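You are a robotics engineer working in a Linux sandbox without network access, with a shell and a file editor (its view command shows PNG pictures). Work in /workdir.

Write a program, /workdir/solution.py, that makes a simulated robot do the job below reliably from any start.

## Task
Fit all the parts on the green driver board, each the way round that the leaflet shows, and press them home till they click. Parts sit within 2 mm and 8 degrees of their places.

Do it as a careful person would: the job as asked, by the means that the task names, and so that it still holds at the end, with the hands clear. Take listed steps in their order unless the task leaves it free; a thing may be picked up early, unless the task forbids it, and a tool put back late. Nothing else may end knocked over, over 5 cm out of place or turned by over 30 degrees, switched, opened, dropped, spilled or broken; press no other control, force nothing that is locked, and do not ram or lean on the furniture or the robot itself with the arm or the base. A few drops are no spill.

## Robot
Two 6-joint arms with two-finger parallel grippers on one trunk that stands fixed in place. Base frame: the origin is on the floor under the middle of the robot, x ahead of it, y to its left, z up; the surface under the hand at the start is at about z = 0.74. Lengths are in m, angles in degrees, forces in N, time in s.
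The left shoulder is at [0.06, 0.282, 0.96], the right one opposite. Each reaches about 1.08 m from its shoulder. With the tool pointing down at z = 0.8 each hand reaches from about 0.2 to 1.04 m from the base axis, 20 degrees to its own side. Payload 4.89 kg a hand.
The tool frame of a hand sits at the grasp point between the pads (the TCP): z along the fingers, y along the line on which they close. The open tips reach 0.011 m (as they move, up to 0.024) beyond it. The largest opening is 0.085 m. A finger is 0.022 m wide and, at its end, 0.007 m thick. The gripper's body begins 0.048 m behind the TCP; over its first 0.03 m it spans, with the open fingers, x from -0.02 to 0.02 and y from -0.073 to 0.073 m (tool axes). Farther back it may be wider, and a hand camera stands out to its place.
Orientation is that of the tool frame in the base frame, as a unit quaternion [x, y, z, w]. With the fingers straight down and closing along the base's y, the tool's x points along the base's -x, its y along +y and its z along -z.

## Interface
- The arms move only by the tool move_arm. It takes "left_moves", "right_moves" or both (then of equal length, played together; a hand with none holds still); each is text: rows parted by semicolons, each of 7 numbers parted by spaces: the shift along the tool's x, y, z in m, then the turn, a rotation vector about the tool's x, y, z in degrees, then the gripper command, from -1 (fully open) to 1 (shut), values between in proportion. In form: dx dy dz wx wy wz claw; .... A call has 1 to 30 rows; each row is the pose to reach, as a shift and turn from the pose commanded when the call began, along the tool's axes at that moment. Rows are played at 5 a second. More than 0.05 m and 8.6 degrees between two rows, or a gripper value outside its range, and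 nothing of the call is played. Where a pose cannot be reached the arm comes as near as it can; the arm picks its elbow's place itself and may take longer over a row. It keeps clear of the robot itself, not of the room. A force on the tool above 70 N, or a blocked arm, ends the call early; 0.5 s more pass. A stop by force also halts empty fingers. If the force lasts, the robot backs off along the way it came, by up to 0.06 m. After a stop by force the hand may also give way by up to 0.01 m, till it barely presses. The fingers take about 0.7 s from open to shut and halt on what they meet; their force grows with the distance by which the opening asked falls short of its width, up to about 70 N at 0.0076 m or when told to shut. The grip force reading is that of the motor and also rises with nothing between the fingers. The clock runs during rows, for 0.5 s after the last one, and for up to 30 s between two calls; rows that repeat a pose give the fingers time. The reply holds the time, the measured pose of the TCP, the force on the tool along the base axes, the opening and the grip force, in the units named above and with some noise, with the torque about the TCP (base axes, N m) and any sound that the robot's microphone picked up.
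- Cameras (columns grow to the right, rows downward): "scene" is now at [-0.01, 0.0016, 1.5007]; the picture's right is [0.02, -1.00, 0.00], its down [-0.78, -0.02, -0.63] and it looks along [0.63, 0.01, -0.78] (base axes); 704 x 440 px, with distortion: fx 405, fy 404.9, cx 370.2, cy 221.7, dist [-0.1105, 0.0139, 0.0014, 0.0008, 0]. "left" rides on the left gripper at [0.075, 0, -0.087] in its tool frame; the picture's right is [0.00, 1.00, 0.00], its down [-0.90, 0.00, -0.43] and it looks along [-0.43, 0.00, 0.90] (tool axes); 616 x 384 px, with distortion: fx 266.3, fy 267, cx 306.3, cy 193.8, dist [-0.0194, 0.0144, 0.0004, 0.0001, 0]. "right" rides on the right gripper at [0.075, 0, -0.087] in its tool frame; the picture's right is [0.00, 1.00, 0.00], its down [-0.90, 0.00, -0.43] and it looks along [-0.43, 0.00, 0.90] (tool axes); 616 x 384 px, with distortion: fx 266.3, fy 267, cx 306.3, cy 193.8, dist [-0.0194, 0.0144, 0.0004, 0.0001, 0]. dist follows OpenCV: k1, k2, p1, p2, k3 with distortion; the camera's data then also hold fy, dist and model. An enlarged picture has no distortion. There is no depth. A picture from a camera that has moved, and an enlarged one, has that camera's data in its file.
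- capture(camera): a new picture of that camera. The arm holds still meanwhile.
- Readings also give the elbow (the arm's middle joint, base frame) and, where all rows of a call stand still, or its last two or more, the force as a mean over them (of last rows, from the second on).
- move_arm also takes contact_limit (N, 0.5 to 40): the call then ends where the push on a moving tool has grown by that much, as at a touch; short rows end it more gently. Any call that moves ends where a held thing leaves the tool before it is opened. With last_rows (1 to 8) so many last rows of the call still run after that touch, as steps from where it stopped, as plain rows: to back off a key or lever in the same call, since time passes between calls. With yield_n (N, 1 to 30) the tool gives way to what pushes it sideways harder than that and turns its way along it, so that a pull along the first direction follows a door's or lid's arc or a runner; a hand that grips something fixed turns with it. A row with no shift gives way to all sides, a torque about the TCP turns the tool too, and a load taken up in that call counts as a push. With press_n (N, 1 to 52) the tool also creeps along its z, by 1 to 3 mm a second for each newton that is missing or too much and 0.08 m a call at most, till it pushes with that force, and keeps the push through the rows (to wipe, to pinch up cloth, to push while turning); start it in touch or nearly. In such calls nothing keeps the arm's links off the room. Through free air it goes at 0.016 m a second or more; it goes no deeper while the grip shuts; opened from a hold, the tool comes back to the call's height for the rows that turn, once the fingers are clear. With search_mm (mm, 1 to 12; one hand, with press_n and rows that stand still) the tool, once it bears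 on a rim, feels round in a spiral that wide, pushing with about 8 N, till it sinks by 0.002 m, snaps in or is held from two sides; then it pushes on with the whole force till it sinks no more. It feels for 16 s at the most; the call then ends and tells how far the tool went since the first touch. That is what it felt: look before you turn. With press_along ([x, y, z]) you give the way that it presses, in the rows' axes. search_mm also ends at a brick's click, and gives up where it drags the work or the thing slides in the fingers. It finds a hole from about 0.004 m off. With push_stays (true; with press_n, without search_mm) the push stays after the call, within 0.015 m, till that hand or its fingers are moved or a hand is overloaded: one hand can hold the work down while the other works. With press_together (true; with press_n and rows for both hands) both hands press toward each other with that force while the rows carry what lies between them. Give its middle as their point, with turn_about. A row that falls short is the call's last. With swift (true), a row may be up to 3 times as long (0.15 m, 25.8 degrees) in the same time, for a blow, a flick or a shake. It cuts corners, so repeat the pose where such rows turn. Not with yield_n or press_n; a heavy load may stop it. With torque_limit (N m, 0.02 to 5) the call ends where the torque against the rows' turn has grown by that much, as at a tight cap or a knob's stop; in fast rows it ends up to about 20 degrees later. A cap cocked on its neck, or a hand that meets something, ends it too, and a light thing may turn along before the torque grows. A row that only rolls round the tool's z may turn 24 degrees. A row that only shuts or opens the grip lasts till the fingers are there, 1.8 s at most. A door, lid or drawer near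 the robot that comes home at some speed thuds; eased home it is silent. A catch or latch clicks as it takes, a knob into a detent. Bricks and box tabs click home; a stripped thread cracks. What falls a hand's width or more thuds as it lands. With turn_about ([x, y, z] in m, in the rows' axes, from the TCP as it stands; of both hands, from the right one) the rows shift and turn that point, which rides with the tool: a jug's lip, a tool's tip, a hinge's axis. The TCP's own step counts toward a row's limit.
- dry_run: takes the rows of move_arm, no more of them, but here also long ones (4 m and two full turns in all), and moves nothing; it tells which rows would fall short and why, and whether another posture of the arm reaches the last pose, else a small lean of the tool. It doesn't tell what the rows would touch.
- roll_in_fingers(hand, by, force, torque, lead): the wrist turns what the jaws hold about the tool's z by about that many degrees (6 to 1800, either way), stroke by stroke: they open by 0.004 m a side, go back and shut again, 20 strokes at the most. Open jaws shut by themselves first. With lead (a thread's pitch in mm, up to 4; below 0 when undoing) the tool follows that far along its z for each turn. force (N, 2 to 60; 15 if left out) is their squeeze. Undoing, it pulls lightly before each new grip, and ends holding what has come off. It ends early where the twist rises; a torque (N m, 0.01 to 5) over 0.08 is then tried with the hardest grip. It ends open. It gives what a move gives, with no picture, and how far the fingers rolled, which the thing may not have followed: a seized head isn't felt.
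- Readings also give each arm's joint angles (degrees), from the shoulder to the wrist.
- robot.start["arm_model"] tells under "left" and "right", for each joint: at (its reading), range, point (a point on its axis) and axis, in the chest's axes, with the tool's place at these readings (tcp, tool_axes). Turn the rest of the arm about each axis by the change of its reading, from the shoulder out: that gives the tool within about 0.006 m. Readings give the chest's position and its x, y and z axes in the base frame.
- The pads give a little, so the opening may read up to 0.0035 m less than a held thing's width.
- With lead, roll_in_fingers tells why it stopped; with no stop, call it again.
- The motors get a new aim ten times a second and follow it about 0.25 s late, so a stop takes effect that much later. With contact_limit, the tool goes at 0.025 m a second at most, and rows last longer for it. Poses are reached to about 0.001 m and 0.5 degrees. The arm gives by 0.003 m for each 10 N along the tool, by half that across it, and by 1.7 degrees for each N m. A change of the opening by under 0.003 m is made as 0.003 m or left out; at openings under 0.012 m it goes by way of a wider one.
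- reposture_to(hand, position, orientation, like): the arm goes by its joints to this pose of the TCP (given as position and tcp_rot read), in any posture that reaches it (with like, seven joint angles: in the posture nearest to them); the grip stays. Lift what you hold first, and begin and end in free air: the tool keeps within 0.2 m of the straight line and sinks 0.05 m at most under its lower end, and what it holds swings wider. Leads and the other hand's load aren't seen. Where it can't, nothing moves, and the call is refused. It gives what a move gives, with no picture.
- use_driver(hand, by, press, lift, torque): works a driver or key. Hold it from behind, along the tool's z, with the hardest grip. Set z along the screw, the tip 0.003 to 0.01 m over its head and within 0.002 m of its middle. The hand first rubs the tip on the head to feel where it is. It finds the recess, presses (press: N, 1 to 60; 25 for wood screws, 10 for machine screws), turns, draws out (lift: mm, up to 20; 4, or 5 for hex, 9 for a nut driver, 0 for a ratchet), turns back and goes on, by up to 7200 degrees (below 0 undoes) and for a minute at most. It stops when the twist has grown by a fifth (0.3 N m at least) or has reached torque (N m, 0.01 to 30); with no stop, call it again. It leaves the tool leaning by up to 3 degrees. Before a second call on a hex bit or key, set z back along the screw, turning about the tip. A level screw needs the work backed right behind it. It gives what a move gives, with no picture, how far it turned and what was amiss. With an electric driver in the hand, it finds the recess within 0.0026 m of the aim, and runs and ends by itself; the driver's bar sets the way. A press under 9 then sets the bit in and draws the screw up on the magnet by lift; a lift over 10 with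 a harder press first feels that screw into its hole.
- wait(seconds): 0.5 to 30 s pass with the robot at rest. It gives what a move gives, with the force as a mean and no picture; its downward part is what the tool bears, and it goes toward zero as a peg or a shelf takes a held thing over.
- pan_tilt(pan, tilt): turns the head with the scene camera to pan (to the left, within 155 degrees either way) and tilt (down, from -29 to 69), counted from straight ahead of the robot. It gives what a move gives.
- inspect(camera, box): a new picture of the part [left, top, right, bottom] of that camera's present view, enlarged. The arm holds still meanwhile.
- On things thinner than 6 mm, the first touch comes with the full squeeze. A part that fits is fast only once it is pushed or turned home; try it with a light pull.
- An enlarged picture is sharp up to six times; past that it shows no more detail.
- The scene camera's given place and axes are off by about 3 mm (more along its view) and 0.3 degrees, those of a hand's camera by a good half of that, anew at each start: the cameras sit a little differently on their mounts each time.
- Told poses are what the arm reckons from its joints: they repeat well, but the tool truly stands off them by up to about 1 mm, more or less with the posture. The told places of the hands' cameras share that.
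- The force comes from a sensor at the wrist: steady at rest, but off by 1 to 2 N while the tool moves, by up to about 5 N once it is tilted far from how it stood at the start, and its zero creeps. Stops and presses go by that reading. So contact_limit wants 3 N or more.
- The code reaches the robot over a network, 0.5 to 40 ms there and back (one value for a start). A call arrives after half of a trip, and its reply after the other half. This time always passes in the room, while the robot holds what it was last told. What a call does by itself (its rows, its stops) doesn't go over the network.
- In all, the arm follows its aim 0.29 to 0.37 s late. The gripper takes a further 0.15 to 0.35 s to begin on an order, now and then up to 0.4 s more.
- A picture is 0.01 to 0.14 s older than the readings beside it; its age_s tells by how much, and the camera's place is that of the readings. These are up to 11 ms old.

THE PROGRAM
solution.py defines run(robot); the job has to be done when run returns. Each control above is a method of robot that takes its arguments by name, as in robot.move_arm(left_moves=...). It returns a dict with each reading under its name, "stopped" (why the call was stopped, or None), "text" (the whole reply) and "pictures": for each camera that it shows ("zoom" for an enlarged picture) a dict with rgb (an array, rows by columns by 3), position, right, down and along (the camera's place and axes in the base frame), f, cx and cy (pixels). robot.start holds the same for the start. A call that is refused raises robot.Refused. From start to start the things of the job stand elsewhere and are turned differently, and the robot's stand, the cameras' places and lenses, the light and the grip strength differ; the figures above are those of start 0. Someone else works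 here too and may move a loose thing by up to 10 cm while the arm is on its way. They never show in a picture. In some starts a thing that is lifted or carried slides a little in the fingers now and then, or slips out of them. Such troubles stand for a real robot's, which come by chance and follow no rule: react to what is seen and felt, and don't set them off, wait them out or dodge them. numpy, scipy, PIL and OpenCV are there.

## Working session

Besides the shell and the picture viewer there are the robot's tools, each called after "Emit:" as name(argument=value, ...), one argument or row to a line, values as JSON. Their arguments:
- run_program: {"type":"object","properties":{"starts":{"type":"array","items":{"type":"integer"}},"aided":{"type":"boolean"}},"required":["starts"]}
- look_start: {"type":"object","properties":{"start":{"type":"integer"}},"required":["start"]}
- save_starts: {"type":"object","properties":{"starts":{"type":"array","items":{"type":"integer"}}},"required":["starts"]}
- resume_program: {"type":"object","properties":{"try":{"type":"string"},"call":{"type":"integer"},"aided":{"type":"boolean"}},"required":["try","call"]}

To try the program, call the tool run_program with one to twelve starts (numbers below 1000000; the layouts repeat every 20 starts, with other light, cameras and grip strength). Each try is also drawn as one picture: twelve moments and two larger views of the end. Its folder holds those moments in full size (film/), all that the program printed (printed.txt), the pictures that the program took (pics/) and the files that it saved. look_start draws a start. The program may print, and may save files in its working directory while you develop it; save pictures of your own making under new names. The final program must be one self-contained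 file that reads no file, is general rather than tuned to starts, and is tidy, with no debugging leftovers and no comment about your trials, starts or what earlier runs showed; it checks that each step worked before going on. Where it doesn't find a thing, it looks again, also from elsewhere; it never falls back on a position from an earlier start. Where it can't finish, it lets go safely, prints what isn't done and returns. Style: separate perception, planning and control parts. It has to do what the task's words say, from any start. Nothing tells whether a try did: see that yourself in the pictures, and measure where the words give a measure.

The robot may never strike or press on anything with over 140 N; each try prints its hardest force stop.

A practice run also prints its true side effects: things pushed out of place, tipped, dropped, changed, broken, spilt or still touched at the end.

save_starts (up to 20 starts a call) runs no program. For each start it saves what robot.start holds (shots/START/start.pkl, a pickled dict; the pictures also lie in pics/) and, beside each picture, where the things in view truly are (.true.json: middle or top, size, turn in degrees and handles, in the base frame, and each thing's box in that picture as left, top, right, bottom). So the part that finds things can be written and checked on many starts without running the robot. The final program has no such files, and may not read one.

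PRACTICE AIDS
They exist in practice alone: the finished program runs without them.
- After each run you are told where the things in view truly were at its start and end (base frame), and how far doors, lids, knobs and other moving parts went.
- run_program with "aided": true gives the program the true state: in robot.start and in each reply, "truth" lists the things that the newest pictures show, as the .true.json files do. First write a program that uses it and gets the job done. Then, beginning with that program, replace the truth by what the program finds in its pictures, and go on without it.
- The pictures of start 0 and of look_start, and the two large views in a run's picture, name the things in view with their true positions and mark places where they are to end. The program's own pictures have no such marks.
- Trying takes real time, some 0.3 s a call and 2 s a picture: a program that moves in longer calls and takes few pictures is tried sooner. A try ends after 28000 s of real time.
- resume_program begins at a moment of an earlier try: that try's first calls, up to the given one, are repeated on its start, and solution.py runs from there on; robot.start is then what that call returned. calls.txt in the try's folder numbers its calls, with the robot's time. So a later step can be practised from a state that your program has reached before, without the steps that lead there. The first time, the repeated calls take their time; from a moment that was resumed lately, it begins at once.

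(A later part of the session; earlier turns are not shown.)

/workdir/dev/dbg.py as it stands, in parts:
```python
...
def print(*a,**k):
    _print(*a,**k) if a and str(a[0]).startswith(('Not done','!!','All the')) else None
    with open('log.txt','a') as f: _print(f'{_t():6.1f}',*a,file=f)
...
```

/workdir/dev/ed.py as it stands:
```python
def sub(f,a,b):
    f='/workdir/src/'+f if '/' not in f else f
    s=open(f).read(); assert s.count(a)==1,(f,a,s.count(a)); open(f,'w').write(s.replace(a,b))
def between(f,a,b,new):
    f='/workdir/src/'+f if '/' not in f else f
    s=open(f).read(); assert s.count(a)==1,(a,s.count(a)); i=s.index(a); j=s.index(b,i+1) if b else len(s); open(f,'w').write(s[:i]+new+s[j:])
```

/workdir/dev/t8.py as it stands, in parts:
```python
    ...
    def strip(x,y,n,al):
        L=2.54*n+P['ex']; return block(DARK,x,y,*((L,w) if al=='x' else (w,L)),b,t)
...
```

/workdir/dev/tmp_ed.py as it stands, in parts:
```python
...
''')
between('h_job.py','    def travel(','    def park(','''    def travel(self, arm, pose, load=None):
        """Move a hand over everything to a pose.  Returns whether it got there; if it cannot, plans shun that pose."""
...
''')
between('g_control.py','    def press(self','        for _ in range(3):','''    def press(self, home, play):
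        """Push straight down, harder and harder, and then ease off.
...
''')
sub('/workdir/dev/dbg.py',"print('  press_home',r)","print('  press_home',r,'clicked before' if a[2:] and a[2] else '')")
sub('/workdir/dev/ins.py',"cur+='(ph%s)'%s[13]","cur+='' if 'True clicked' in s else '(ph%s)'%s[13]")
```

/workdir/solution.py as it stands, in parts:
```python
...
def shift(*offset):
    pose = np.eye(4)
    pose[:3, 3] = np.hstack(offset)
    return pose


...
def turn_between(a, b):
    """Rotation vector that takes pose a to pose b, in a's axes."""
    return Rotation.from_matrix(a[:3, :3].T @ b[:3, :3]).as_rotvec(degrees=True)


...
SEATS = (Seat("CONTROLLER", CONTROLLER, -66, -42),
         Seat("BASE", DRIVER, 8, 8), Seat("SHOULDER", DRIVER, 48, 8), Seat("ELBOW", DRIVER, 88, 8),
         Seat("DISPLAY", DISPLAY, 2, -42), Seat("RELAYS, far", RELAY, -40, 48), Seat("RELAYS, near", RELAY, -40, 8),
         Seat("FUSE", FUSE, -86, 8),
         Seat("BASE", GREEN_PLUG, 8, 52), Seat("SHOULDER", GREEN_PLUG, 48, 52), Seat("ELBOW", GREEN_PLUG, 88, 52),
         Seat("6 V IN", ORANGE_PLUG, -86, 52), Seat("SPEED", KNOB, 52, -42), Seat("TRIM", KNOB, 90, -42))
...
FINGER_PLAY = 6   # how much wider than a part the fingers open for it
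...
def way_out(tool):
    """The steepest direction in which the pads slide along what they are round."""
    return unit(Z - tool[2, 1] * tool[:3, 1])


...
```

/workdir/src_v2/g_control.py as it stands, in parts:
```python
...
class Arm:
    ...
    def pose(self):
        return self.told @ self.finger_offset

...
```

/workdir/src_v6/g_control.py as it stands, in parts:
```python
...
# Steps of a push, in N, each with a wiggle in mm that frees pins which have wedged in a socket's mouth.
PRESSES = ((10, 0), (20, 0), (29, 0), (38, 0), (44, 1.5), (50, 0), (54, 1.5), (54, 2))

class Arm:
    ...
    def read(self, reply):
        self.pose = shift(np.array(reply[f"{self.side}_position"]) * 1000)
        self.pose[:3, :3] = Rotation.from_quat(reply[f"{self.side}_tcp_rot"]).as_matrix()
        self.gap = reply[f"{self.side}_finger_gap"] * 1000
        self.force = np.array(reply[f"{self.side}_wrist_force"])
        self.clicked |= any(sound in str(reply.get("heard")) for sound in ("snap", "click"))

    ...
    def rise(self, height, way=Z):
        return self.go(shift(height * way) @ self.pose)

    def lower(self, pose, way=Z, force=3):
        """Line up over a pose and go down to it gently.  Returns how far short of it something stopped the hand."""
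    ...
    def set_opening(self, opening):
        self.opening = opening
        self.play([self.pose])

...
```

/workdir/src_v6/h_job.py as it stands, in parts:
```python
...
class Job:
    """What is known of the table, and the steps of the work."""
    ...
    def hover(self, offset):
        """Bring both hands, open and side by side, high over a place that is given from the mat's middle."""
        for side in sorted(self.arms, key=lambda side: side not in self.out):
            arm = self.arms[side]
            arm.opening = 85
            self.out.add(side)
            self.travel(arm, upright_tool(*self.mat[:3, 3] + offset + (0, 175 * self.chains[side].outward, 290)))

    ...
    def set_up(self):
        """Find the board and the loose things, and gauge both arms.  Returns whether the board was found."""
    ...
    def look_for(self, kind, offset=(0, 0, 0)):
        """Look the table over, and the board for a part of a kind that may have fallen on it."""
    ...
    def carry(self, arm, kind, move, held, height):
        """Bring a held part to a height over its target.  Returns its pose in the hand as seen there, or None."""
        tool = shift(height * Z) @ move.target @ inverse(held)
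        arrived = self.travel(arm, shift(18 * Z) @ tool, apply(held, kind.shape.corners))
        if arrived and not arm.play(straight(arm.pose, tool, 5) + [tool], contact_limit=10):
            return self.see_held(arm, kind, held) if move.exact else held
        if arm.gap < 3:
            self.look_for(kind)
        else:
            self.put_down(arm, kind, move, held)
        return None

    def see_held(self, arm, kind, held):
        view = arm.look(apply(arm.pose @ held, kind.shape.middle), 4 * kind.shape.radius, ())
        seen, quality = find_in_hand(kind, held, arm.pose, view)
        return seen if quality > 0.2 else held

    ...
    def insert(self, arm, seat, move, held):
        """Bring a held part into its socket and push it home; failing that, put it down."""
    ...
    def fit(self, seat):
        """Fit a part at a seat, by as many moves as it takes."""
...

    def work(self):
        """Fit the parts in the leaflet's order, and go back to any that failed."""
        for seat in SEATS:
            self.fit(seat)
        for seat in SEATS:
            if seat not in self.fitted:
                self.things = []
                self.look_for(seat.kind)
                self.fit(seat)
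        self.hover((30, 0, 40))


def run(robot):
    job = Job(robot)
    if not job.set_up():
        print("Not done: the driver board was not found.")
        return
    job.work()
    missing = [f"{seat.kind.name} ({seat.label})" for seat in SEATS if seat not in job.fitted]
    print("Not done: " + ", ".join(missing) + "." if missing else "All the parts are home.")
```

```bash
cd /workdir; cat src/d_vision.py
```

```text
# ======================================================================================
# Perception: fitting known shapes to pictures
# ======================================================================================

HUES = {BLUE: (196, 240), RED: (-18, 11), GREEN: (105, 162), ORANGE: (14, 35), YELLOW: (38, 64)}


def colour_maps(rgb):
    """For each colour, how well each pixel matches it (0 to 1)."""
    hue, _, value = cv2.split(cv2.cvtColor(rgb, cv2.COLOR_RGB2HSV))
    saturation = (value - rgb.min(2)) / (value + 8)
    maps = np.zeros((8,) + value.shape, np.float32)
    for colour, (low, high) in HUES.items():
        off = np.abs((hue - (low + high) / 2 + 180) % 360 - 180) - (high - low) / 2
        least = 0.33 if colour in (ORANGE, YELLOW) else 0.22
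        maps[colour] = ramp(off, 9, 0) * ramp(saturation, least, least + 0.14)
    plain = 1 - maps.max(0)
    maps[DARK] = plain * ramp(value / np.percentile(value, 65), 0.7, 0.45)
    maps[PALE] = plain - maps[DARK]
    maps[LACQUER] = maps[GREEN]
    return maps


def round_kernel(diameter):
    return cv2.getStructuringElement(cv2.MORPH_ELLIPSE, (int(diameter / 2) * 2 + 1,) * 2)


class Layer:
    """A picture at one resolution, with its pinhole camera.

    Covers are convex sets of points that hide what is behind them; the backdrop is a shape
    that is known to be in the room, with its pose.
    """

    def __init__(self, rgb, camera, f, centre, covers=(), backdrop=None):
        self.rgb, self.camera, self.f, self.centre = rgb, camera, f, np.asarray(centre, float)
        self.covers, self.backdrop = covers, backdrop
        self.size = np.array(rgb.shape[1::-1])
        self._reduced = {}

    @cached_property
    def maps(self):
        maps = colour_maps(self.rgb)
        lacquer = self.expected[LACQUER] & (maps[GREEN] > 0.5)
        if lacquer.any():  # The board is a bluer green than the plugs.
            hue = cv2.cvtColor(self.rgb, cv2.COLOR_RGB2HSV)[..., 0]
            usual = np.clip(np.median(hue[lacquer]), 146, 160)
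            maps[GREEN] *= 1 - self.expected[LACQUER] * ramp(hue, usual - 12, usual - 6)
        return maps

    @cached_property
    def expected(self):
        """For each colour, the pixels where the backdrop shows it anyway."""
        masks = np.zeros((8, *self.size[::-1]), bool)
        if self.backdrop:
            shape, pose = self.backdrop
            canvas, _ = draw(shape, pose, self)
            kernel = round_kernel(3.5 / self.grain(self.on_level(self.size / 2, pose[2, 3])))
            for colour in set(shape.colours) - {PALE}:
                masks[colour] = cv2.dilate(np.uint8((canvas >= 0) & (shape.colours[canvas] == colour)), kernel)
        return masks

    @cached_property
    def seen(self):
        """The pixels that the hand and what it holds leave free."""
        return ~self.mask(self.covers, 1.5 * self.f / 110 + 1)

    def mask(self, outlines, border):
        """The pixels within a border of any of these convex sets of points."""
        mask = np.zeros(self.size[::-1], np.uint8)
        for points in outlines:
            hull = cv2.convexHull(np.round(self.project(points)).astype(np.int32))
            cv2.fillConvexPoly(mask, hull, 1)
            cv2.polylines(mask, [hull], True, 1, max(1, round(2 * border)))
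        return mask > 0

    def reduced(self, factor):
        if factor == 1:
            return self
        if factor not in self._reduced:
            width, height = self.size // factor
            rgb = cv2.resize(self.rgb[:height * factor, :width * factor], (width, height), interpolation=cv2.INTER_AREA)
            self._reduced[factor] = Layer(rgb, self.camera, self.f / factor, (self.centre + 0.5) / factor - 0.5,
                                          self.covers, self.backdrop)
        return self._reduced[factor]

    def corrected(self, fix):
        """The same picture, with its camera moved in its own axes."""
        layer = Layer(self.rgb, self.camera @ fix, self.f, self.centre, self.covers)
        layer.maps, layer.seen = self.maps, self.seen
        return layer

    def at_grain(self, grain, point):
        """The layer whose pixels are about grain mm wide at a point."""
        return self.reduced(max(1, round(grain / self.grain(point))))

    def grain(self, point):
        return np.linalg.norm(point - self.camera[:3, 3]) / self.f

    def project(self, points):
        local = apply(inverse(self.camera), points)
        return local[..., :2] / np.maximum(local[..., 2:], 1) * self.f + self.centre

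    def ray(self, pixel):
        return unit(self.camera[:3, :3] @ np.append((pixel - self.centre) / self.f, 1))

    def on_level(self, pixel, height):
        ray = self.ray(pixel)
        return self.camera[:3, 3] + ray * (height - self.camera[2, 3]) / ray[2]

    def shows(self, pixels, border=0):
        return np.all((pixels >= border) & (pixels <= self.size - 1 - border), axis=-1)


def draw(shape, pose, layer, size=None, corner=(0, 0)):
    """Picture of which solid shows where (-1 for none), and each solid's outline as point numbers."""
    pixels = (layer.project(apply(pose, shape.points)) - corner).astype(np.float32)
    eye = apply(inverse(pose), layer.camera[:3, 3])
    behind = (eye[shape.split_axis] > shape.split_at) == shape.split_below
    width, height = layer.size if size is None else size
    canvas = np.full((height, width), -1, np.int16)
    fixed = np.round(pixels * 16).astype(np.int32)
    low, high = (bound.reduceat(pixels, shape.starts[:-1]) for bound in (np.minimum, np.maximum))
    shown = np.all((high >= 0) & (low < (width, height)), axis=1)
    overlap = np.all((low[:, None] < high[None]) & (low[None] < high[:, None]), axis=2)
    behind &= overlap & shown
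    np.fill_diagonal(behind, False)
    outlines = {}
    scale = 1 / layer.grain(apply(pose, shape.middle))
    while shown.any():
        covered = behind[shown].sum(0)
        for index in np.flatnonzero(shown & (covered == covered[shown].min())):
            first, last = shape.starts[index:index + 2]
            outline = first + cv2.convexHull(pixels[first:last], returnPoints=False)[:, 0]
            cv2.fillConvexPoly(canvas, fixed[outline], int(index), shift=4)
            border = round(2 * shape.roundings[index] * scale - 1)
            if border > 1:
                cv2.polylines(canvas, [fixed[outline]], True, int(index), border, shift=4)
            outlines[index] = outline
            shown[index] = False
    return canvas, outlines


def sample(image, pixels):
    pixels = pixels.astype(np.float32)
    return cv2.remap(image, pixels[..., 0], pixels[..., 1], cv2.INTER_LINEAR, borderMode=cv2.BORDER_REPLICATE)


@dataclass
class Edges:
    """Points on a shape's visible outlines, and how far along its normal the picture shows each."""
    points: np.ndarray
    normals: np.ndarray
    offsets: np.ndarray
    strengths: np.ndarray
    solids: np.ndarray


def outline_points(shape, pose, layer, fine):
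    """Visible outline points: places, pixels, outward normals, their solids and the colours outside."""
    canvas, outlines = draw(shape, pose, layer)
    sides = [(a, b, index) for index, outline in outlines.items() if fine or not shape.slender[index]
             for a, b in zip(outline, np.roll(outline, -1))]
    if not sides:
        return None
    first, second, solids = np.array(sides).T
    corners = apply(pose, shape.points)
    corner_pixels = layer.project(corners)
    along = corner_pixels[second] - corner_pixels[first]
    lengths = np.linalg.norm(along, axis=1)
    counts = np.round(lengths / np.where(shape.slender[solids], 20, 5 if fine else 2.5) + 0.2).astype(int)
    side = np.repeat(np.arange(len(counts)), counts)
    share = ((np.arange(len(side)) - np.repeat(np.cumsum(counts) - counts, counts) + 0.5) / counts[side])[:, None]
    points = corners[first[side]] * (1 - share) + corners[second[side]] * share
    normals = along[side][:, ::-1] * (1, -1) / lengths[side, None]
    solids = solids[side]
    depths = apply(inverse(layer.camera), points)[:, 2]
    pixels = layer.project(points) + normals * (shape.roundings[solids] * layer.f / depths)[:, None]
    inner, outer = (tuple(np.clip(np.round(pixels + step * normals), 0, layer.size - 1).astype(int).T[::-1])
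                    for step in (-1.5, 2))
    inside, outside = canvas[inner], canvas[outer]
    beyond = np.where(outside < 0, -1, shape.colours[outside])
    keep = layer.shows(pixels, 3) & layer.seen[outer] & (inside == solids) & (beyond != shape.colours[solids])
    return (points[keep], pixels[keep], normals[keep], solids[keep], beyond[keep]) if keep.any() else None


def find_edges(shape, pose, layer, reach, fine):
    """Look along each outline normal, up to reach pixels, for the edge that the shape predicts there."""
    found = outline_points(shape, pose, layer, fine)
    if found is None:
        return None
    points, pixels, normals, solids, beyond = found
    width = 2
    steps = np.arange(-reach - width, reach + width) + 0.5
    lines = pixels[:, None] + steps[None, :, None] * normals[:, None]

    def two_sides(profile):
        sums = np.cumsum(np.insert(profile, 0, 0, axis=1), axis=1) / width
        means = sums[:, width:] - sums[:, :-width]
        return means[:, :-width], means[:, width:]

    inner, outer = two_sides(sample(layer.rgb, lines))
    contrast = np.linalg.norm(inner - outer, axis=2) / ((inner + outer).mean(2) + 20)
    own, other = np.zeros((2,) + lines.shape[:2], np.float32)
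    for colour in np.unique(np.append(shape.colours[solids], beyond[beyond >= 0])):
        profile = sample(layer.maps[colour], lines)
        own[shape.colours[solids] == colour] = profile[shape.colours[solids] == colour]
        other[beyond == colour] = profile[beyond == colour]
    (own_in, own_out), (other_in, other_out) = two_sides(own), two_sides(other)
    fitting = 0.15 + 0.35 * own_in + 0.5 * np.clip(own_in - own_out + other_out - other_in, -1, 1)
    response = np.tanh(2 * contrast) * np.maximum(fitting, 0)
    places = np.arange(-reach, reach + 1)
    best = np.clip((response * np.exp(-0.7 * (places / reach) ** 2)).argmax(1), 1, 2 * reach - 1)
    rows = np.arange(len(best))
    before, peak, after = (contrast[rows, best + i] for i in (-1, 0, 1))
    fraction = np.clip(0.5 * (after - before) / np.maximum(2 * peak - before - after, 1e-6), -1, 1)
    return Edges(points, normals, places[best] + fraction, response[rows, best], solids)


def edge_slopes(edges, layer, pivot):
    """How each edge's offset (mm) answers to a shift and to a turn (radians) of the shape about a pivot."""
    local = apply(inverse(layer.camera), edges.points)
    lean = -(edges.normals * local[:, :2]).sum(1) / local[:, 2]
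    slopes = np.column_stack([edges.normals, lean]) @ layer.camera[:3, :3].T
    return np.hstack([slopes, np.cross(edges.points - pivot, slopes)]), edges.offsets * local[:, 2] / layer.f


WIDE_FIT = ((0.7, 7, 4), (0.35, 5, 3), (0.12, 5, 3))
NEAR_FIT = ((0.35, 7, 3), (0.12, 5, 3))


def stiffness_of(slack, axes=np.eye(4)):
    """How a pose resists a step, given how far it may be off along and about some axes."""
    give = np.kron(np.eye(2), axes[:3, :3]) / (np.array(slack) * ([1] * 3 + [np.pi / 180] * 3))
    return give @ give.T


def robust_step(rows, stiffness, moved, grain, reach):
    """The step that takes up the edges' offsets, with little heed to those that disagree."""
    slopes, offsets, weights = (np.concatenate(column) for column in zip(*rows))
    step = np.zeros(len(moved))
    for spread in grain * np.array([reach, reach / 2, 2, 1.5]):
        trust = weights / (1 + ((offsets - slopes @ step) / spread) ** 2) / (6 * grain) ** 2
        step = np.linalg.solve(slopes.T @ (slopes * trust[:, None]) + stiffness,
                               slopes.T @ (offsets * trust) - stiffness @ moved)
    return step


def motion(step, pivot=(0, 0, 0)):
    return shift(step[:3]) @ about(pivot, turn(step[3:], np.degrees(np.linalg.norm(step[3:]))))


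def fit_pose(shape, pose, views, stages=WIDE_FIT, slack=(20, 20, 20, 40, 40, 40), axes=np.eye(4), pivot=None):
    """Move a pose till the shape's outlines lie on the pictures' edges.

    Stages are (pixel size in mm, reach in pixels, rounds).
    """
    local_pivot = shape.middle if pivot is None else apply(inverse(pose), pivot)
    stiffness, moved = stiffness_of(slack, axes), np.zeros(6)
    for grain, reach, rounds in stages:
        for _ in range(rounds):
            centre, rows = apply(pose, local_pivot), []
            for view in views:
                layer = view.at_grain(grain, apply(pose, shape.middle))
                edges = find_edges(shape, pose, layer, reach, fine=grain < 0.3)
                if edges is not None:
                    rows.append((*edge_slopes(edges, layer, centre), edges.strengths))
            if not rows:
                return pose
            step = robust_step(rows, stiffness, moved, grain, reach)
            moved += step
            pose = motion(step, centre) @ pose
    return pose


def fit_camera(bodies, fix, stages):
    """Fit bodies, each (shape, pose, views, slack), along with the camera's true pose in its told one."""
    poses = [pose for _, pose, _, _ in bodies]
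    stiffness = block_diag(*[stiffness_of(slack) for *_, slack in bodies], stiffness_of((3, 3, 4, 0.25, 0.25, 0.25)))
    moved = np.zeros(len(stiffness))
    for grain, reach, rounds in stages:
        for _ in range(rounds):
            rows = []
            for index, (shape, _, views, _) in enumerate(bodies):
                centre = apply(poses[index], shape.middle)
                for view in views:
                    layer = view.at_grain(grain, centre).corrected(fix)
                    edges = find_edges(shape, poses[index], layer, reach, fine=False)
                    if edges is not None:
                        slopes = np.zeros((len(edges.points), len(bodies) + 1, 6))
                        slopes[:, index], offsets = edge_slopes(edges, layer, centre)
                        slopes[:, -1] = -edge_slopes(edges, layer, layer.camera[:3, 3])[0] @ np.kron(
                            np.eye(2), layer.camera[:3, :3])
                        rows.append((slopes.reshape(len(slopes), -1), offsets, edges.strengths))
            step = robust_step(rows, stiffness, moved, grain, reach)
            moved += step
            *steps, camera_step = step.reshape(-1, 6)
            poses = [motion(part, apply(pose, body[0].middle)) @ pose for part, pose, body in zip(steps, poses, bodies)]
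            fix = fix @ motion(camera_step)
    return fix, poses


def colour_gain(layer, colour):
    """What a pixel adds to a fit if the shape puts this colour there."""
    if colour == PALE:
        return (1.1 * layer.maps[PALE] - 1) * layer.seen
    return (2 * layer.maps[colour] - 1) * (0.6 if colour == DARK else 1) * (layer.seen & ~layer.expected[colour])


def rate_pose(shape, pose, views):
    """How well the pictures bear a pose out: (evidence to rank poses by, quality from 0 to 1)."""
    centre = apply(pose, shape.middle)
    evidence, quality = 0.0, []
    for view in views:
        layer = view.at_grain(0.2, centre)
        grain = layer.grain(centre)
        canvas, _ = draw(shape, pose, layer)
        edges = find_edges(shape, pose, layer, 4, fine=True)
        if edges is None:
            return -np.inf, 0.0
        colours = np.where((canvas < 0) | ~layer.seen, -1, shape.colours[canvas])
        support = np.exp(-(edges.offsets * grain / max(0.3, 1.3 * grain)) ** 2) * ramp(edges.strengths, 0.03, 0.15)
        evidence += grain ** 2 * sum(colour_gain(layer, c)[colours == c].sum() for c in np.unique(shape.colours))
        evidence += 5 * grain * (support - 0.4).sum()
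        match = sum(layer.maps[c][colours == c].sum() for c in np.unique(shape.colours)) / (colours >= 0).sum()
        quality.append(support.mean() * ramp(match, 0.2, 0.6))
    return evidence / len(views), float(np.mean(quality))


def meeting_point(origins, rays):
    """The point nearest to some rays, and its distance from them."""
    flats = [np.eye(3) - np.outer(ray, ray) for ray in rays]
    point = np.linalg.solve(sum(flats), sum(flat @ origin for flat, origin in zip(flats, origins)))
    return point, max(np.linalg.norm(flat @ (point - origin)) for flat, origin in zip(flats, origins))


def match_attitudes(shape, attitudes, views, guess, reach, grain=0.65):
    """Slide the shape's picture, in each attitude, to where it fits best: [(score, pose)], best first."""
    colours = np.unique(shape.colours)
    windows = []
    for view in views:
        layer = view.at_grain(grain, guess)
        half, play = (int(np.ceil(length / layer.grain(guess))) for length in (shape.radius + 1, reach))
        pixel = layer.project(guess)
        corner = np.round(pixel).astype(int) - half
        move = np.float32([[1, 0, play - corner[0]], [0, 1, play - corner[1]]])
        gains = cv2.warpAffine(np.dstack([colour_gain(layer, c) for c in colours]), move, (2 * (half + play) + 1,) * 2)
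        windows.append((layer, pixel, corner, half, play, gains))
    matches = []
    for attitude in attitudes:
        pose = shift(guess) @ attitude @ shift(-shape.middle)
        score, rays = 0.0, []
        for layer, pixel, corner, half, play, gains in windows:
            canvas, _ = draw(shape, pose, layer, (2 * half + 1,) * 2, corner)
            stencil = (np.where(canvas < 0, -1, shape.colours[canvas])[..., None] == colours).astype(np.float32)
            _, best, _, place = cv2.minMaxLoc(cv2.matchTemplate(gains, stencil, cv2.TM_CCORR))
            score += best * layer.grain(guess) ** 2 / len(views)
            rays.append(layer.ray(pixel + np.array(place) - play))
        if len(views) > 1:
            middle, miss = meeting_point([view.camera[:3, 3] for view in views], rays)
        else:
            middle, miss = views[0].on_level(views[0].project(views[0].camera[:3, 3] + 100 * rays[0]), guess[2]), 0
        matches.append((score - 8 * miss, shift(middle - guess) @ pose))
    return sorted(matches, key=lambda match: -match[0])
```

```bash
cd /workdir; cat src/a_geometry.py src/b_shapes.py src/e_scene.py; cat dev/build.py
```

```text
"""Fit all the parts on the driver board, in the leaflet's order, and press each home.

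Lengths are in mm and angles in degrees; only the Arm class talks metres to the robot.
A pose is a 4 x 4 matrix.  The board's frame has x to the right and y away as the leaflet
shows it, and z up from the table.  A part's frame is parallel to it when the part is fitted,
with z = 0 at the tips of its pins.
"""
import itertools
from dataclasses import dataclass, replace
from functools import cache, cached_property

import cv2
import numpy as np
from scipy.linalg import block_diag
from scipy.spatial.transform import Rotation

cv2.setNumThreads(1)


# ======================================================================================
# Geometry
# ======================================================================================

X, Y, Z = np.eye(3)


def turn(axis, degrees):
    """Pose that turns about an axis through the origin."""
    pose = np.eye(4)
    pose[:3, :3] = cv2.Rodrigues(unit(axis) * np.radians(degrees))[0]
    return pose


def shift(*offset):
    pose = np.eye(4)
    pose[:3, 3] = np.hstack(offset)
    return pose


def frame(x_axis, y_axis, z_axis, origin=(0, 0, 0)):
    pose = np.eye(4)
    pose[:3] = np.column_stack([x_axis, y_axis, z_axis, origin])
    return pose


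def inverse(pose):
    back = np.eye(4)
    back[:3, :3] = pose[:3, :3].T
    back[:3, 3] = -pose[:3, :3].T @ pose[:3, 3]
    return back


def apply(pose, points):
    return np.asarray(points, float) @ pose[:3, :3].T + pose[:3, 3]


def unit(vector):
    vector = np.asarray(vector, float)
    return vector / max(np.linalg.norm(vector), 1e-12)


def angle_between(a, b):
    return float(np.degrees(np.arccos(np.clip(unit(a) @ unit(b), -1, 1))))


def turn_between(a, b):
    """Rotation vector that takes pose a to pose b, in a's axes."""
    return Rotation.from_matrix(a[:3, :3].T @ b[:3, :3]).as_rotvec(degrees=True)


def align(a, b):
    """The smallest turn that takes direction a to direction b."""
    axis = np.cross(a, b)
    if np.linalg.norm(axis) < 1e-9:
        axis = np.cross(a, X if abs(unit(a)[0]) < 0.9 else Y)
    return turn(axis, angle_between(a, b))


def about(point, pose):
    """The same turn, made about a point."""
    return shift(point) @ pose @ shift(-np.asarray(point, float))


def blend(a, b, share):
    """The pose that share of the way from a to b."""
    vector = turn_between(a, b)
    pose = a @ turn(vector, np.linalg.norm(vector) * share)
    pose[:3, 3] = a[:3, 3] + (b[:3, 3] - a[:3, 3]) * share
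    return pose


def levelled(pose, height):
    """A pose set upright at a height."""
    return shift(pose[:2, 3], height) @ turn(Z, np.degrees(np.arctan2(pose[1, 0], pose[0, 0])))


def ramp(value, low, high):
    return np.clip((value - low) / (high - low), 0, 1)


# ======================================================================================
# Shapes: the parts, the board and the fingers as unions of convex solids
# ======================================================================================

PALE, DARK, BLUE, RED, GREEN, ORANGE, YELLOW, LACQUER = range(8)
CORNERS = np.array(list(itertools.product((-0.5, 0.5), repeat=3)))


@dataclass
class Solid:
    points: np.ndarray
    colour: int
    rounding: float = 0.0

    @property
    def bounds(self):
        return np.array([self.points.min(0) - self.rounding, self.points.max(0) + self.rounding])

    @property
    def corners(self):
        low, high = self.bounds
        return (low + high) / 2 + CORNERS * (high - low)

    def moved(self, pose):
        return replace(self, points=apply(pose, self.points))


def block(colour, x, y, width, depth, bottom, top, rounding=0.0):
    size = np.array([width, depth, top - bottom]) - 2 * rounding
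    return Solid(CORNERS * size + (x, y, (bottom + top) / 2), colour, rounding)


def disc(colour, x, y, diameter, bottom, top, rounding=0.0):
    angles = np.linspace(0, 2 * np.pi, 20, endpoint=False)
    radius = diameter / 2 - rounding
    return Solid(np.array([(x + radius * np.cos(a), y + radius * np.sin(a), z)
                           for z in (bottom + rounding, top - rounding) for a in angles]), colour, rounding)


def header(x, y, count, along):
    """A row of pins under its black strip."""
    pins = [np.array([x, y, 0]) + along * 2.54 * (i - (count - 1) / 2) for i in range(count)]
    width, depth, _ = 2.5 + along * (2.54 * count - 2.5)
    return [block(DARK, x, y, width, depth, 6, 8.5)] + [block(YELLOW, *p[:2], 0.64, 0.64, 0, 6) for p in pins]


class Shape:
    """Solids that move together."""

    def __init__(self, solids):
        self.solids = solids
        self.points = np.vstack([s.points for s in solids])
        self.starts = np.cumsum([0] + [len(s.points) for s in solids])
        self.boxes = np.array([s.bounds for s in solids])
        self.colours = np.array([s.colour for s in solids])
        self.roundings = np.array([s.rounding for s in solids])
        self.slender = np.sort(self.boxes[:, 1] - self.boxes[:, 0])[:, 1] < 1.2
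        self.low, self.high = self.boxes[:, 0].min(0), self.boxes[:, 1].max(0)
        self.middle = (self.low + self.high) / 2
        self.radius = np.linalg.norm(self.high - self.low) / 2
        self.corners = np.vstack([s.corners for s in solids])
        # Two solids are drawn in the order that the plane between them gives.
        gaps = self.boxes[None, :, 0] - self.boxes[:, None, 1]
        apart = np.maximum(gaps, gaps.transpose(1, 0, 2))
        self.split_axis = np.where(apart[..., 2] > -0.01, 2, apart.argmax(2))
        first, second = np.indices(self.split_axis.shape)
        self.split_below = gaps[first, second, self.split_axis] > gaps[second, first, self.split_axis]
        self.split_at = np.where(self.split_below, self.boxes[first, 1, self.split_axis],
                                 self.boxes[second, 1, self.split_axis])

    def undersides(self, pose):
        """Its points at a pose, each lowered by its solid's rounding."""
        return apply(pose, self.points) - np.outer(np.repeat(self.roundings, np.diff(self.starts)), Z)


# ======================================================================================
# Perception: the camera, the board and the parts
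# ======================================================================================

GOOD_FIT = 0.3


@dataclass(eq=False)
class Thing:
    """A loose thing.  Its kind is known once it has been looked at closely, its pose till it is disturbed."""
    colour: int
    outline: np.ndarray
    kind: Kind = None
    pose: np.ndarray = None

    def become(self, kind, pose):
        self.colour, self.outline, self.kind, self.pose = kind.colour, apply(pose, kind.shape.points), kind, pose
        return self

    @classmethod
    def part(cls, kind, pose):
        return cls(None, None).become(kind, pose)

    @property
    def posed(self):
        return self.pose is not None

    @property
    def middle(self):
        if self.posed:
            return apply(self.pose, self.kind.shape.middle)
        return (self.outline.min(0) + self.outline.max(0)) / 2

    @property
    def length(self):
        return np.linalg.norm(self.outline[:, None, :2] - self.outline[None, :, :2], axis=2).max()

    def distance(self, other):
        return np.linalg.norm((self.middle - other.middle)[:2])


def edge_support(shape, pose, views, tolerance):
    """The share of a shape's outline that has an edge within about that many mm."""
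    shares = []
    for view in views:
        centre = apply(pose, shape.middle)
        layer = view.at_grain(0.2, centre)
        edges = find_edges(shape, pose, layer, 4, fine=True)
        if edges is not None:
            misses = edges.offsets * layer.grain(centre) / tolerance
            shares.append(np.exp(-misses ** 2) * ramp(edges.strengths, 0.03, 0.15))
    return float(np.hstack(shares).mean()) if shares else 0.0


def find_camera_fix(views, tool):
    """From pictures of the open fingers: (how well they fit, the camera's true pose in its told one)."""
    pads, camera = Shape(pad_solids(85.1)), views[0].camera
    fits = []
    for start in itertools.product((-1.5, 1.5), (-1.5, 1.5), (-3, 0, 3)):
        pose = fit_pose(pads, tool @ shift(start), views, ((0.7, 6, 3), (0.35, 5, 2), (0.12, 5, 3)),
                        (3, 3, 3, 0.1, 0.1, 0.1), pivot=camera[:3, 3])
        fits.append((edge_support(pads, pose, views, 0.25), pose))
    support, pose = max(fits, key=lambda fit: fit[0])
    return support, inverse(camera) @ tool @ inverse(pose) @ camera


def calibrate(fix, tool, finger_views, board, board_views):
    """From a first fix and pictures of the fingers and of the board from all round: (camera's fix, board's pose)."""
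    bodies = [(Shape(pad_solids(85.1)), tool, finger_views, (1.5, 0.05, 0.4, 0.02, 0.02, 0.02)),
              (board_shape([]), board, board_views, (10, 10, 0.03, 0.02, 0.02, 3))]
    fix, (_, board) = fit_camera(bodies, fix, ((0.8, 7, 4), (0.4, 5, 3), (0.25, 4, 4)))
    return fix, board


def white_balance(view, board):
    """Gains that give the mat its usual colour in this picture."""
    points = apply(board, [(x, y, MAT_TOP) for x in range(-300, 300, 6) for y in range(-150, 150, 6)
                           if abs(x) > 135 or abs(y) > 95])
    pixels = view.project(points)
    pixels = pixels[view.shows(pixels)]
    if len(pixels) < 50:
        return np.ones(3, np.float32)
    grey = np.median(sample(view.rgb, pixels[None])[0], axis=0) + 1e-3
    return np.float32(grey[1] * np.array([0.94, 1, 1.02]) / grey)


def find_board(views, fitted=()):
    """The board's pose from wide pictures, or None."""
    shape = board_shape(fitted)
    guesses = []
    for view in views:
        green = cv2.morphologyEx(np.uint8((view.maps[GREEN] > 0.5) & view.seen), cv2.MORPH_CLOSE, np.ones((5, 5)))
        count, _, stats, centres = cv2.connectedComponentsWithStats(cv2.erode(green, np.ones((7, 7))))
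        guesses += [(stats[i, cv2.CC_STAT_AREA], view, centres[i]) for i in range(1, count)]
    attitudes = [turn(Z, heading) for heading in range(0, 360, 6)]
    for _, view, pixel in sorted(guesses, key=lambda guess: -guess[0])[:3]:
        guess = view.on_level(pixel, TABLE_HEIGHT + shape.middle[2])
        fits = []
        for _, pose in match_attitudes(shape, attitudes, [view], guess, 70, grain=2.5)[:4]:
            pose = fit_pose(shape, pose, views, ((2.5, 6, 5), (1.2, 5, 5)), (20, 20, 2, 0.1, 0.1, 10))
            fits.append((*rate_pose(shape, pose, [view]), pose))
        _, quality, pose = max(fits, key=lambda fit: fit[0])
        if quality > 0.42:
            return pose
    return None


def refine_board(board, fitted, view):
    """The board's pose as a closer picture shows it, and the quality of the fit."""
    shape = board_shape(fitted)
    centre = view.on_level(view.size / 2, board[2, 3] + SOCKET_TOP)
    pose = fit_pose(shape, board, [view], ((0.7, 6, 3), (0.35, 5, 2), (0.2, 4, 3)), (5, 5, 0.03, 0.02, 0.02, 1),
                    pivot=centre)
    return pose, edge_support(shape, pose, [view], 0.4)


def floor_at(mat, points, margin=1.5):
    """Height of the mat or the table under some points."""
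    on_mat = np.all(np.abs(apply(inverse(mat), points)[..., :2]) < MAT.bounds[1, :2] - margin, axis=-1)
    return mat[2, 3] + MAT_TOP * on_mat


def height_over_floor(kind, pose, mat, margin=1.5):
    points = kind.shape.undersides(pose)
    return (points[:, 2] - floor_at(mat, points, margin)).min()


def filled(mask, largest):
    """A mask with its holes up to that area filled."""
    _, labels, stats, _ = cv2.connectedComponentsWithStats(1 - mask, connectivity=4)
    return mask | np.uint8(stats[labels, cv2.CC_STAT_AREA] < largest)


def blobs_of(mask):
    """Each connected region of a mask, with the pixels of its hull."""
    count, labels = cv2.connectedComponents(mask)
    regions = [labels == label for label in range(1, count)]
    return [(region, cv2.convexHull(cv2.findNonZero(np.uint8(region)))[:, 0]) for region in regions]


# Where loose parts may lie: on and round the mat, and on the table before it.
GROUNDS = (block(PALE, -3, -95, 674, 530, 0, 0), block(PALE, 0, -290, 900, 230, 0, 0))


def find_things(views, mat, board):
    """Blobs of the parts' colours on the table and the mat."""
    found = []
    for view in views:
        grain = view.grain(view.on_level(view.size / 2, mat[2, 3]))
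        allowed = view.seen & view.mask([apply(mat, ground.corners) for ground in GROUNDS], 0)
        allowed &= ~view.mask([apply(board, np.vstack([BOARD_SOLIDS[0].corners, BASE_PLATE.corners]))], 2 / grain)
        stands = view.mask([apply(mat, stand.corners) for stand in STANDS], 5 / grain)
        value = view.rgb.max(2)
        surround = cv2.medianBlur(np.uint8(np.clip(value, 0, 255)), int(32 / grain) * 2 + 1)
        vivid = (view.maps[BLUE:YELLOW + 1].max(0) > 0.5) & (np.ptp(view.rgb, axis=2) > 0.13 * surround) & allowed
        dark = (value < 0.68 * surround) & allowed & ~stands
        mask = cv2.morphologyEx(np.uint8(vivid | dark), cv2.MORPH_CLOSE, round_kernel(4 / grain))
        mask = cv2.morphologyEx(filled(mask, 300 / grain ** 2), cv2.MORPH_OPEN, round_kernel(4 / grain))
        for inside, pixels in blobs_of(mask):
            areas = {colour: (inside & vivid & (view.maps[colour] > 0.5)).sum() * grain ** 2 for colour in HUES}
            colour = max(areas, key=lambda c: areas[c] * (8 if c == RED else 1))
            if areas[colour] < (6 if colour == RED else 40):
                colour = DARK
            level = 9 + floor_at(mat, view.on_level(pixels.mean(0), mat[2, 3] + 12))
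            thing = Thing(colour, np.array([view.on_level(pixel, level) for pixel in pixels]))
            cut = not (view.shows(pixels, 2).all() and view.seen[cv2.dilate(np.uint8(inside), None) > 0].all())
            area = cv2.contourArea(pixels) * grain ** 2
            deep = (inside & (value < 0.55 * surround)).sum() * grain ** 2
            if thing.length < 90 and area > 50 and (colour != DARK or (area > 85 and deep > 20 and thing.length < 40)):
                found.append((cut, view.ray(pixels.mean(0))[2], thing))
    things = []
    for cut, _, thing in sorted(found, key=lambda entry: entry[:2]):
        if all(thing.distance(other) > (24 if cut else 15) for other in things):
            things.append(thing)
    return things


def find_strays(view, board, colour):
    """Patches of a colour on and next to the board where it has none of its own, the largest first."""
    level = board[2, 3] + SOCKET_TOP
    grain = view.grain(view.on_level(view.size / 2, level))
    mask = (view.maps[colour] > 0.5) & ~view.expected[colour] & view.seen
    mask &= view.mask([apply(board, solid.corners) for solid in (BOARD_SOLIDS[0], BASE_PLATE)], 12 / grain)
    mask = cv2.morphologyEx(np.uint8(mask), cv2.MORPH_OPEN, round_kernel((1 if colour == RED else 2) / grain))
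    patches = [((inside & (mask > 0)).sum() * grain ** 2, pixels)
               for inside, pixels in blobs_of(cv2.morphologyEx(mask, cv2.MORPH_CLOSE, round_kernel(9 / grain)))]
    things = [Thing(colour, np.array([view.on_level(pixel, level) for pixel in pixels]))
              for area, pixels in sorted(patches, key=lambda patch: -patch[0]) if area > (8 if colour == RED else 35)]
    return [thing for thing in things if thing.length < 60]


def attitudes_of(kind, leaning):
    """Ways in which a part may lie, flat or else leaning on something, each at several headings."""
    if leaning:
        ups = [unit(up) for up in itertools.product((-1, 0, 1), repeat=3) if np.abs(up).sum() == 2]
    else:
        ups = [Z, -Z, *kind.sides, *[up for up in (X, -X, Y, -Y) if all(up @ side < 0.9 for side in kind.sides)]]
    attitudes = []
    for index, up in enumerate(ups):
        if all(angle_between(apply(same, up), other) > 20 for same in kind.symmetries for other in ups[:index]):
            span = 360 / kind.ways_round if abs(up[2]) == 1 else 360
            attitudes += [turn(Z, heading) @ align(up, Z) for heading in np.arange(0, span, 15)]
    return attitudes


def variants_of(kind, pose):
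    """A pose turned over in the ways that leave a part looking much the same."""
    turns = ((Z, 180), (X, 180), (Y, 180), (Z, 90), (Z, -90))
    return [pose @ about(kind.shape.middle, turn(axis, angle)) for axis, angle in turns]


def recognise(kinds, views, guess, mat):
    """Which of the kinds lies near a point, and how: (kind, pose, quality)."""
    fits = []

    def add_fits(kind, start):
        level = fit_pose(kind.shape, start, views, slack=(20, 20, 20, 0.1, 0.1, 40))
        for pose in (level, fit_pose(kind.shape, level, views, NEAR_FIT), fit_pose(kind.shape, start, views)):
            evidence, quality = rate_pose(kind.shape, pose, views)
            sunk = height_over_floor(kind, pose, mat, 5) < -3.5
            fits.append((evidence - 1000 * sunk, 0 if sunk else quality, kind, pose))

    def best_fit():
        return max(fits, key=lambda fit: fit[0])[1:]

    tried = {kind: [] for kind in kinds}
    for leaning, count in ((False, 3), (False, 6), (True, 5)):
        for kind in kinds:
            enough = len(tried[kind]) + count
            for _, pose in match_attitudes(kind.shape, attitudes_of(kind, leaning), views, guess, 14):
                if len(tried[kind]) < enough and all(np.linalg.norm(turn_between(pose, old)) > 20 for old in tried[kind]):
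                    tried[kind].append(pose)
                    add_fits(kind, pose)
        _, kind, best = best_fit()
        for pose in [best] + variants_of(kind, best):
            add_fits(kind, pose)
        if best_fit()[0] > 0.6:
            break
    quality, kind, pose = best_fit()
    if kind is KNOB and abs(pose[2, 2]) < 0.985:  # Any diameter of a knob will do for x: take the level one.
        across = pose[:3, :3].T @ np.cross(Z, pose[:3, 2])
        pose = pose @ turn(Z, np.degrees(np.arctan2(across[1], across[0])))
    return kind, pose, quality


def settled(kind, pose, mat):
    """A pose brought down or up onto the mat or the table if it is near them, and plumb if it is nearly so."""
    middle = apply(pose, kind.shape.middle)
    plumb = about(middle, align(pose[:3, 2], Z)) @ pose if angle_between(pose[:3, 2], Z) < 3 else pose
    room = height_over_floor(kind, plumb, mat)
    return shift(-room * Z) @ plumb if -4 < room < 2 else pose


def confirm(kind, pose, view):
    """A lying part's pose as one more picture shows it, or None if it is not there or not that way round."""
    def fit(start):
        seen = fit_pose(kind.shape, start, [view], ((0.5, 6, 3), *NEAR_FIT), (3, 3, 0.05, 0.2, 0.2, 4))
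        return seen, *rate_pose(kind.shape, seen, [view])

    seen, evidence, quality = fit(pose)
    if kind.ways_round == 1 and pose[2, 2] > 0.9 and fit(pose @ about(kind.shape.middle, turn(Z, 180)))[1] > evidence:
        return None
    moved = np.linalg.norm(apply(seen, kind.shape.middle) - apply(pose, kind.shape.middle))
    return seen if moved < 4.5 and quality > GOOD_FIT else None


def find_in_hand(kind, held, tool, view):
    """A held part's pose in the tool's frame and the quality of the fit.

    The pads fix three of its freedoms; that it has slid in the other three is believed only if it fits better.
    """
    def fit(start, slack, doubt):
        pose = fit_pose(kind.shape, tool @ start, [view], WIDE_FIT, slack, tool)
        quality = rate_pose(kind.shape, pose, [view])[1]
        return quality - doubt, inverse(tool) @ pose, quality

    free = (2, 0.05, 1, 0.1, 6, 0.2)
    fits = [fit(held, (2, 0.05, 0.05, 0.1, 0.2, 0.2), 0), fit(held, free, 0.05)]
    if max(quality for *_, quality in fits) < 0.4:
        middle = apply(held, kind.shape.middle)
        fits += [fit(shift(x, 0, z) @ about(middle, turn(Y, angle)) @ held, free, 0.1)
                 for x, z in ((-3, 0), (3, 0), (0, 3)) for angle in (-15, 0, 15)]
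    return max(fits, key=lambda fit: fit[0])[1:]
import glob,sys
parts=[open(f).read() for f in sorted(glob.glob('/workdir/src/[a-z]_*.py'))]
for f in sys.argv[1:]: parts.append('\n\n'+open(f).read())
if len(sys.argv)>1: parts.append('''
_run=run
def run(robot):
    try: _run(robot)
    except Exception:
        import traceback; print('CRASH',traceback.format_exc()); print('!! crash',traceback.format_exc()[-200:])
''')
open('/workdir/solution.py','w').write(''.join(parts))
```

```bash
cd /workdir; cat > /tmp/e3.py <<'E'
import sys; sys.path.insert(0,'/workdir/dev')
from ed import *
sub('g_control.py','(50, 0), (54, 1.5), (54, 2))','(50, 0), (54, 1.5), (58, 0), (59, 2))')
sub('h_job.py','''        """Bring a held part to a height over its target.  Returns its pose in the hand as seen there, or None."""
''','''        """Bring a held part to a height over its target.  Returns its pose in the hand as seen there, or None.

        A part that does not get there, or that has turned in the fingers, is put down to be taken anew.
        """
''')
sub('h_job.py','''            return self.see_held(arm, kind, held) if move.exact else held
''','''            seen = self.see_held(arm, kind, held) if move.exact else held
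            if np.linalg.norm(turn_between(held, seen)) < 9:
                return seen
''')
between('h_job.py','    def work(self):',None,'''    def work(self):
        """Fit the parts in the leaflet's order, and go back to any that failed."""
        for seat in SEATS:
            self.fit(seat)
        for seat in SEATS:
            if seat not in self.fitted:
                self.things = []
                self.look_for(seat.kind)
                self.fit(seat)

    def stand_down(self):
        """Rest whatever a hand still holds on what is under it, and draw both hands clear."""
        for arm in self.arms.values():
            if arm.opening == 0 and arm.gap > 3:
                arm.lower(shift((self.mat[2, 3] - arm.pose[2, 3]) * Z) @ arm.pose)
                arm.set_opening(arm.gap + FINGER_PLAY)
                arm.rise(40, way_out(arm.pose))
        self.hover((30, 0, 40))


def run(robot):
    job = Job(robot)
    if not job.set_up():
        print("Not done: the driver board was not found.")
        return
    try:
        job.work()
    except (robot.Refused, ValueError, cv2.error) as error:
        print(f"The work broke off: {error}")
    job.stand_down()
    missing = [f"{seat.kind.name} ({seat.label})" for seat in SEATS if seat not in job.fitted]
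    print("Not done: " + ", ".join(missing) + "." if missing else "All the parts are home.")
''')
sub('/workdir/dev/dbg.py',"('Not done','!!','All the')","('Not done','!!','All the','The work')")
E
cd dev && python /tmp/e3.py && python build.py && cd .. && python - <<'E'
import ast,re,collections
s=open('/workdir/solution.py').read()
print(len(s.split('\n')),'lines')
for i,l in enumerate(s.split('\n'),1):
    if len(l)>120: print(i,len(l),l.strip()[:60])
t=ast.parse(s)
defs=set()
for n in ast.walk(t):
    if isinstance(n,(ast.FunctionDef,ast.ClassDef)): defs.add(n.name)
    if isinstance(n,ast.Name) and isinstance(n.ctx,ast.Store): defs.add(n.id)
    if isinstance(n,ast.Attribute) and isinstance(n.ctx,ast.Store): defs.add(n.attr)
    if isinstance(n,ast.arg): defs.add(n.arg)
used=set()
for n in ast.walk(t):
    if isinstance(n,ast.Name) and isinstance(n.ctx,ast.Load): used.add(n.id)
    if isinstance(n,ast.Attribute) and isinstance(n.ctx,ast.Load): used.add(n.attr)
print('unused',defs-used)
for f in ast.walk(t):
    if isinstance(f,ast.FunctionDef):
        st={n.id for n in ast.walk(f) if isinstance(n,ast.Name) and isinstance(n.ctx,ast.Store)}|{a.arg for a in f.args.args}
        ld={n.id for n in ast.walk(f) if isinstance(n,ast.Name) and isinstance(n.ctx,ast.Load)}
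        u=st-ld-{'_','self','cls'}
        if u: print(f.name,u)
import numpy as np; print(issubclass(np.linalg.LinAlgError,ValueError))
E
```

```text
2053 lines
954 122 if len(tried[kind]) < enough and all(np.linalg.norm(turn_bet
1168 130 face = np.array([(x * hold.half_length, 0, z * height / 2) f
1183 122 cost += 0.03 * np.abs(offsets[:, 0]) + 0.02 * offsets[:, 2] 
1259 128 costs = goal_cost + grip_costs[chosen] + sum((lean_of(end @ 
1341 121 return near & np.any([np.abs(poses @ same - pose)[:, :3, :3]
1425 129 tools = np.array([crown @ turn(Z, heading) @ frame(-X, Y, -Z
1498 124 tools = np.array([outward @ turn(Z, heading) @ frame(-X, Y, 
1590 121 The push ends once there has been a click and the tool is wi
1764 127 found = [next((old for old in known if old.distance(new) < 7
1819 127 candidates.sort(key=lambda thing: -2 if self.on_board(thing)
unused {'__post_init__', '__init__', '_', 'run'}
True
```

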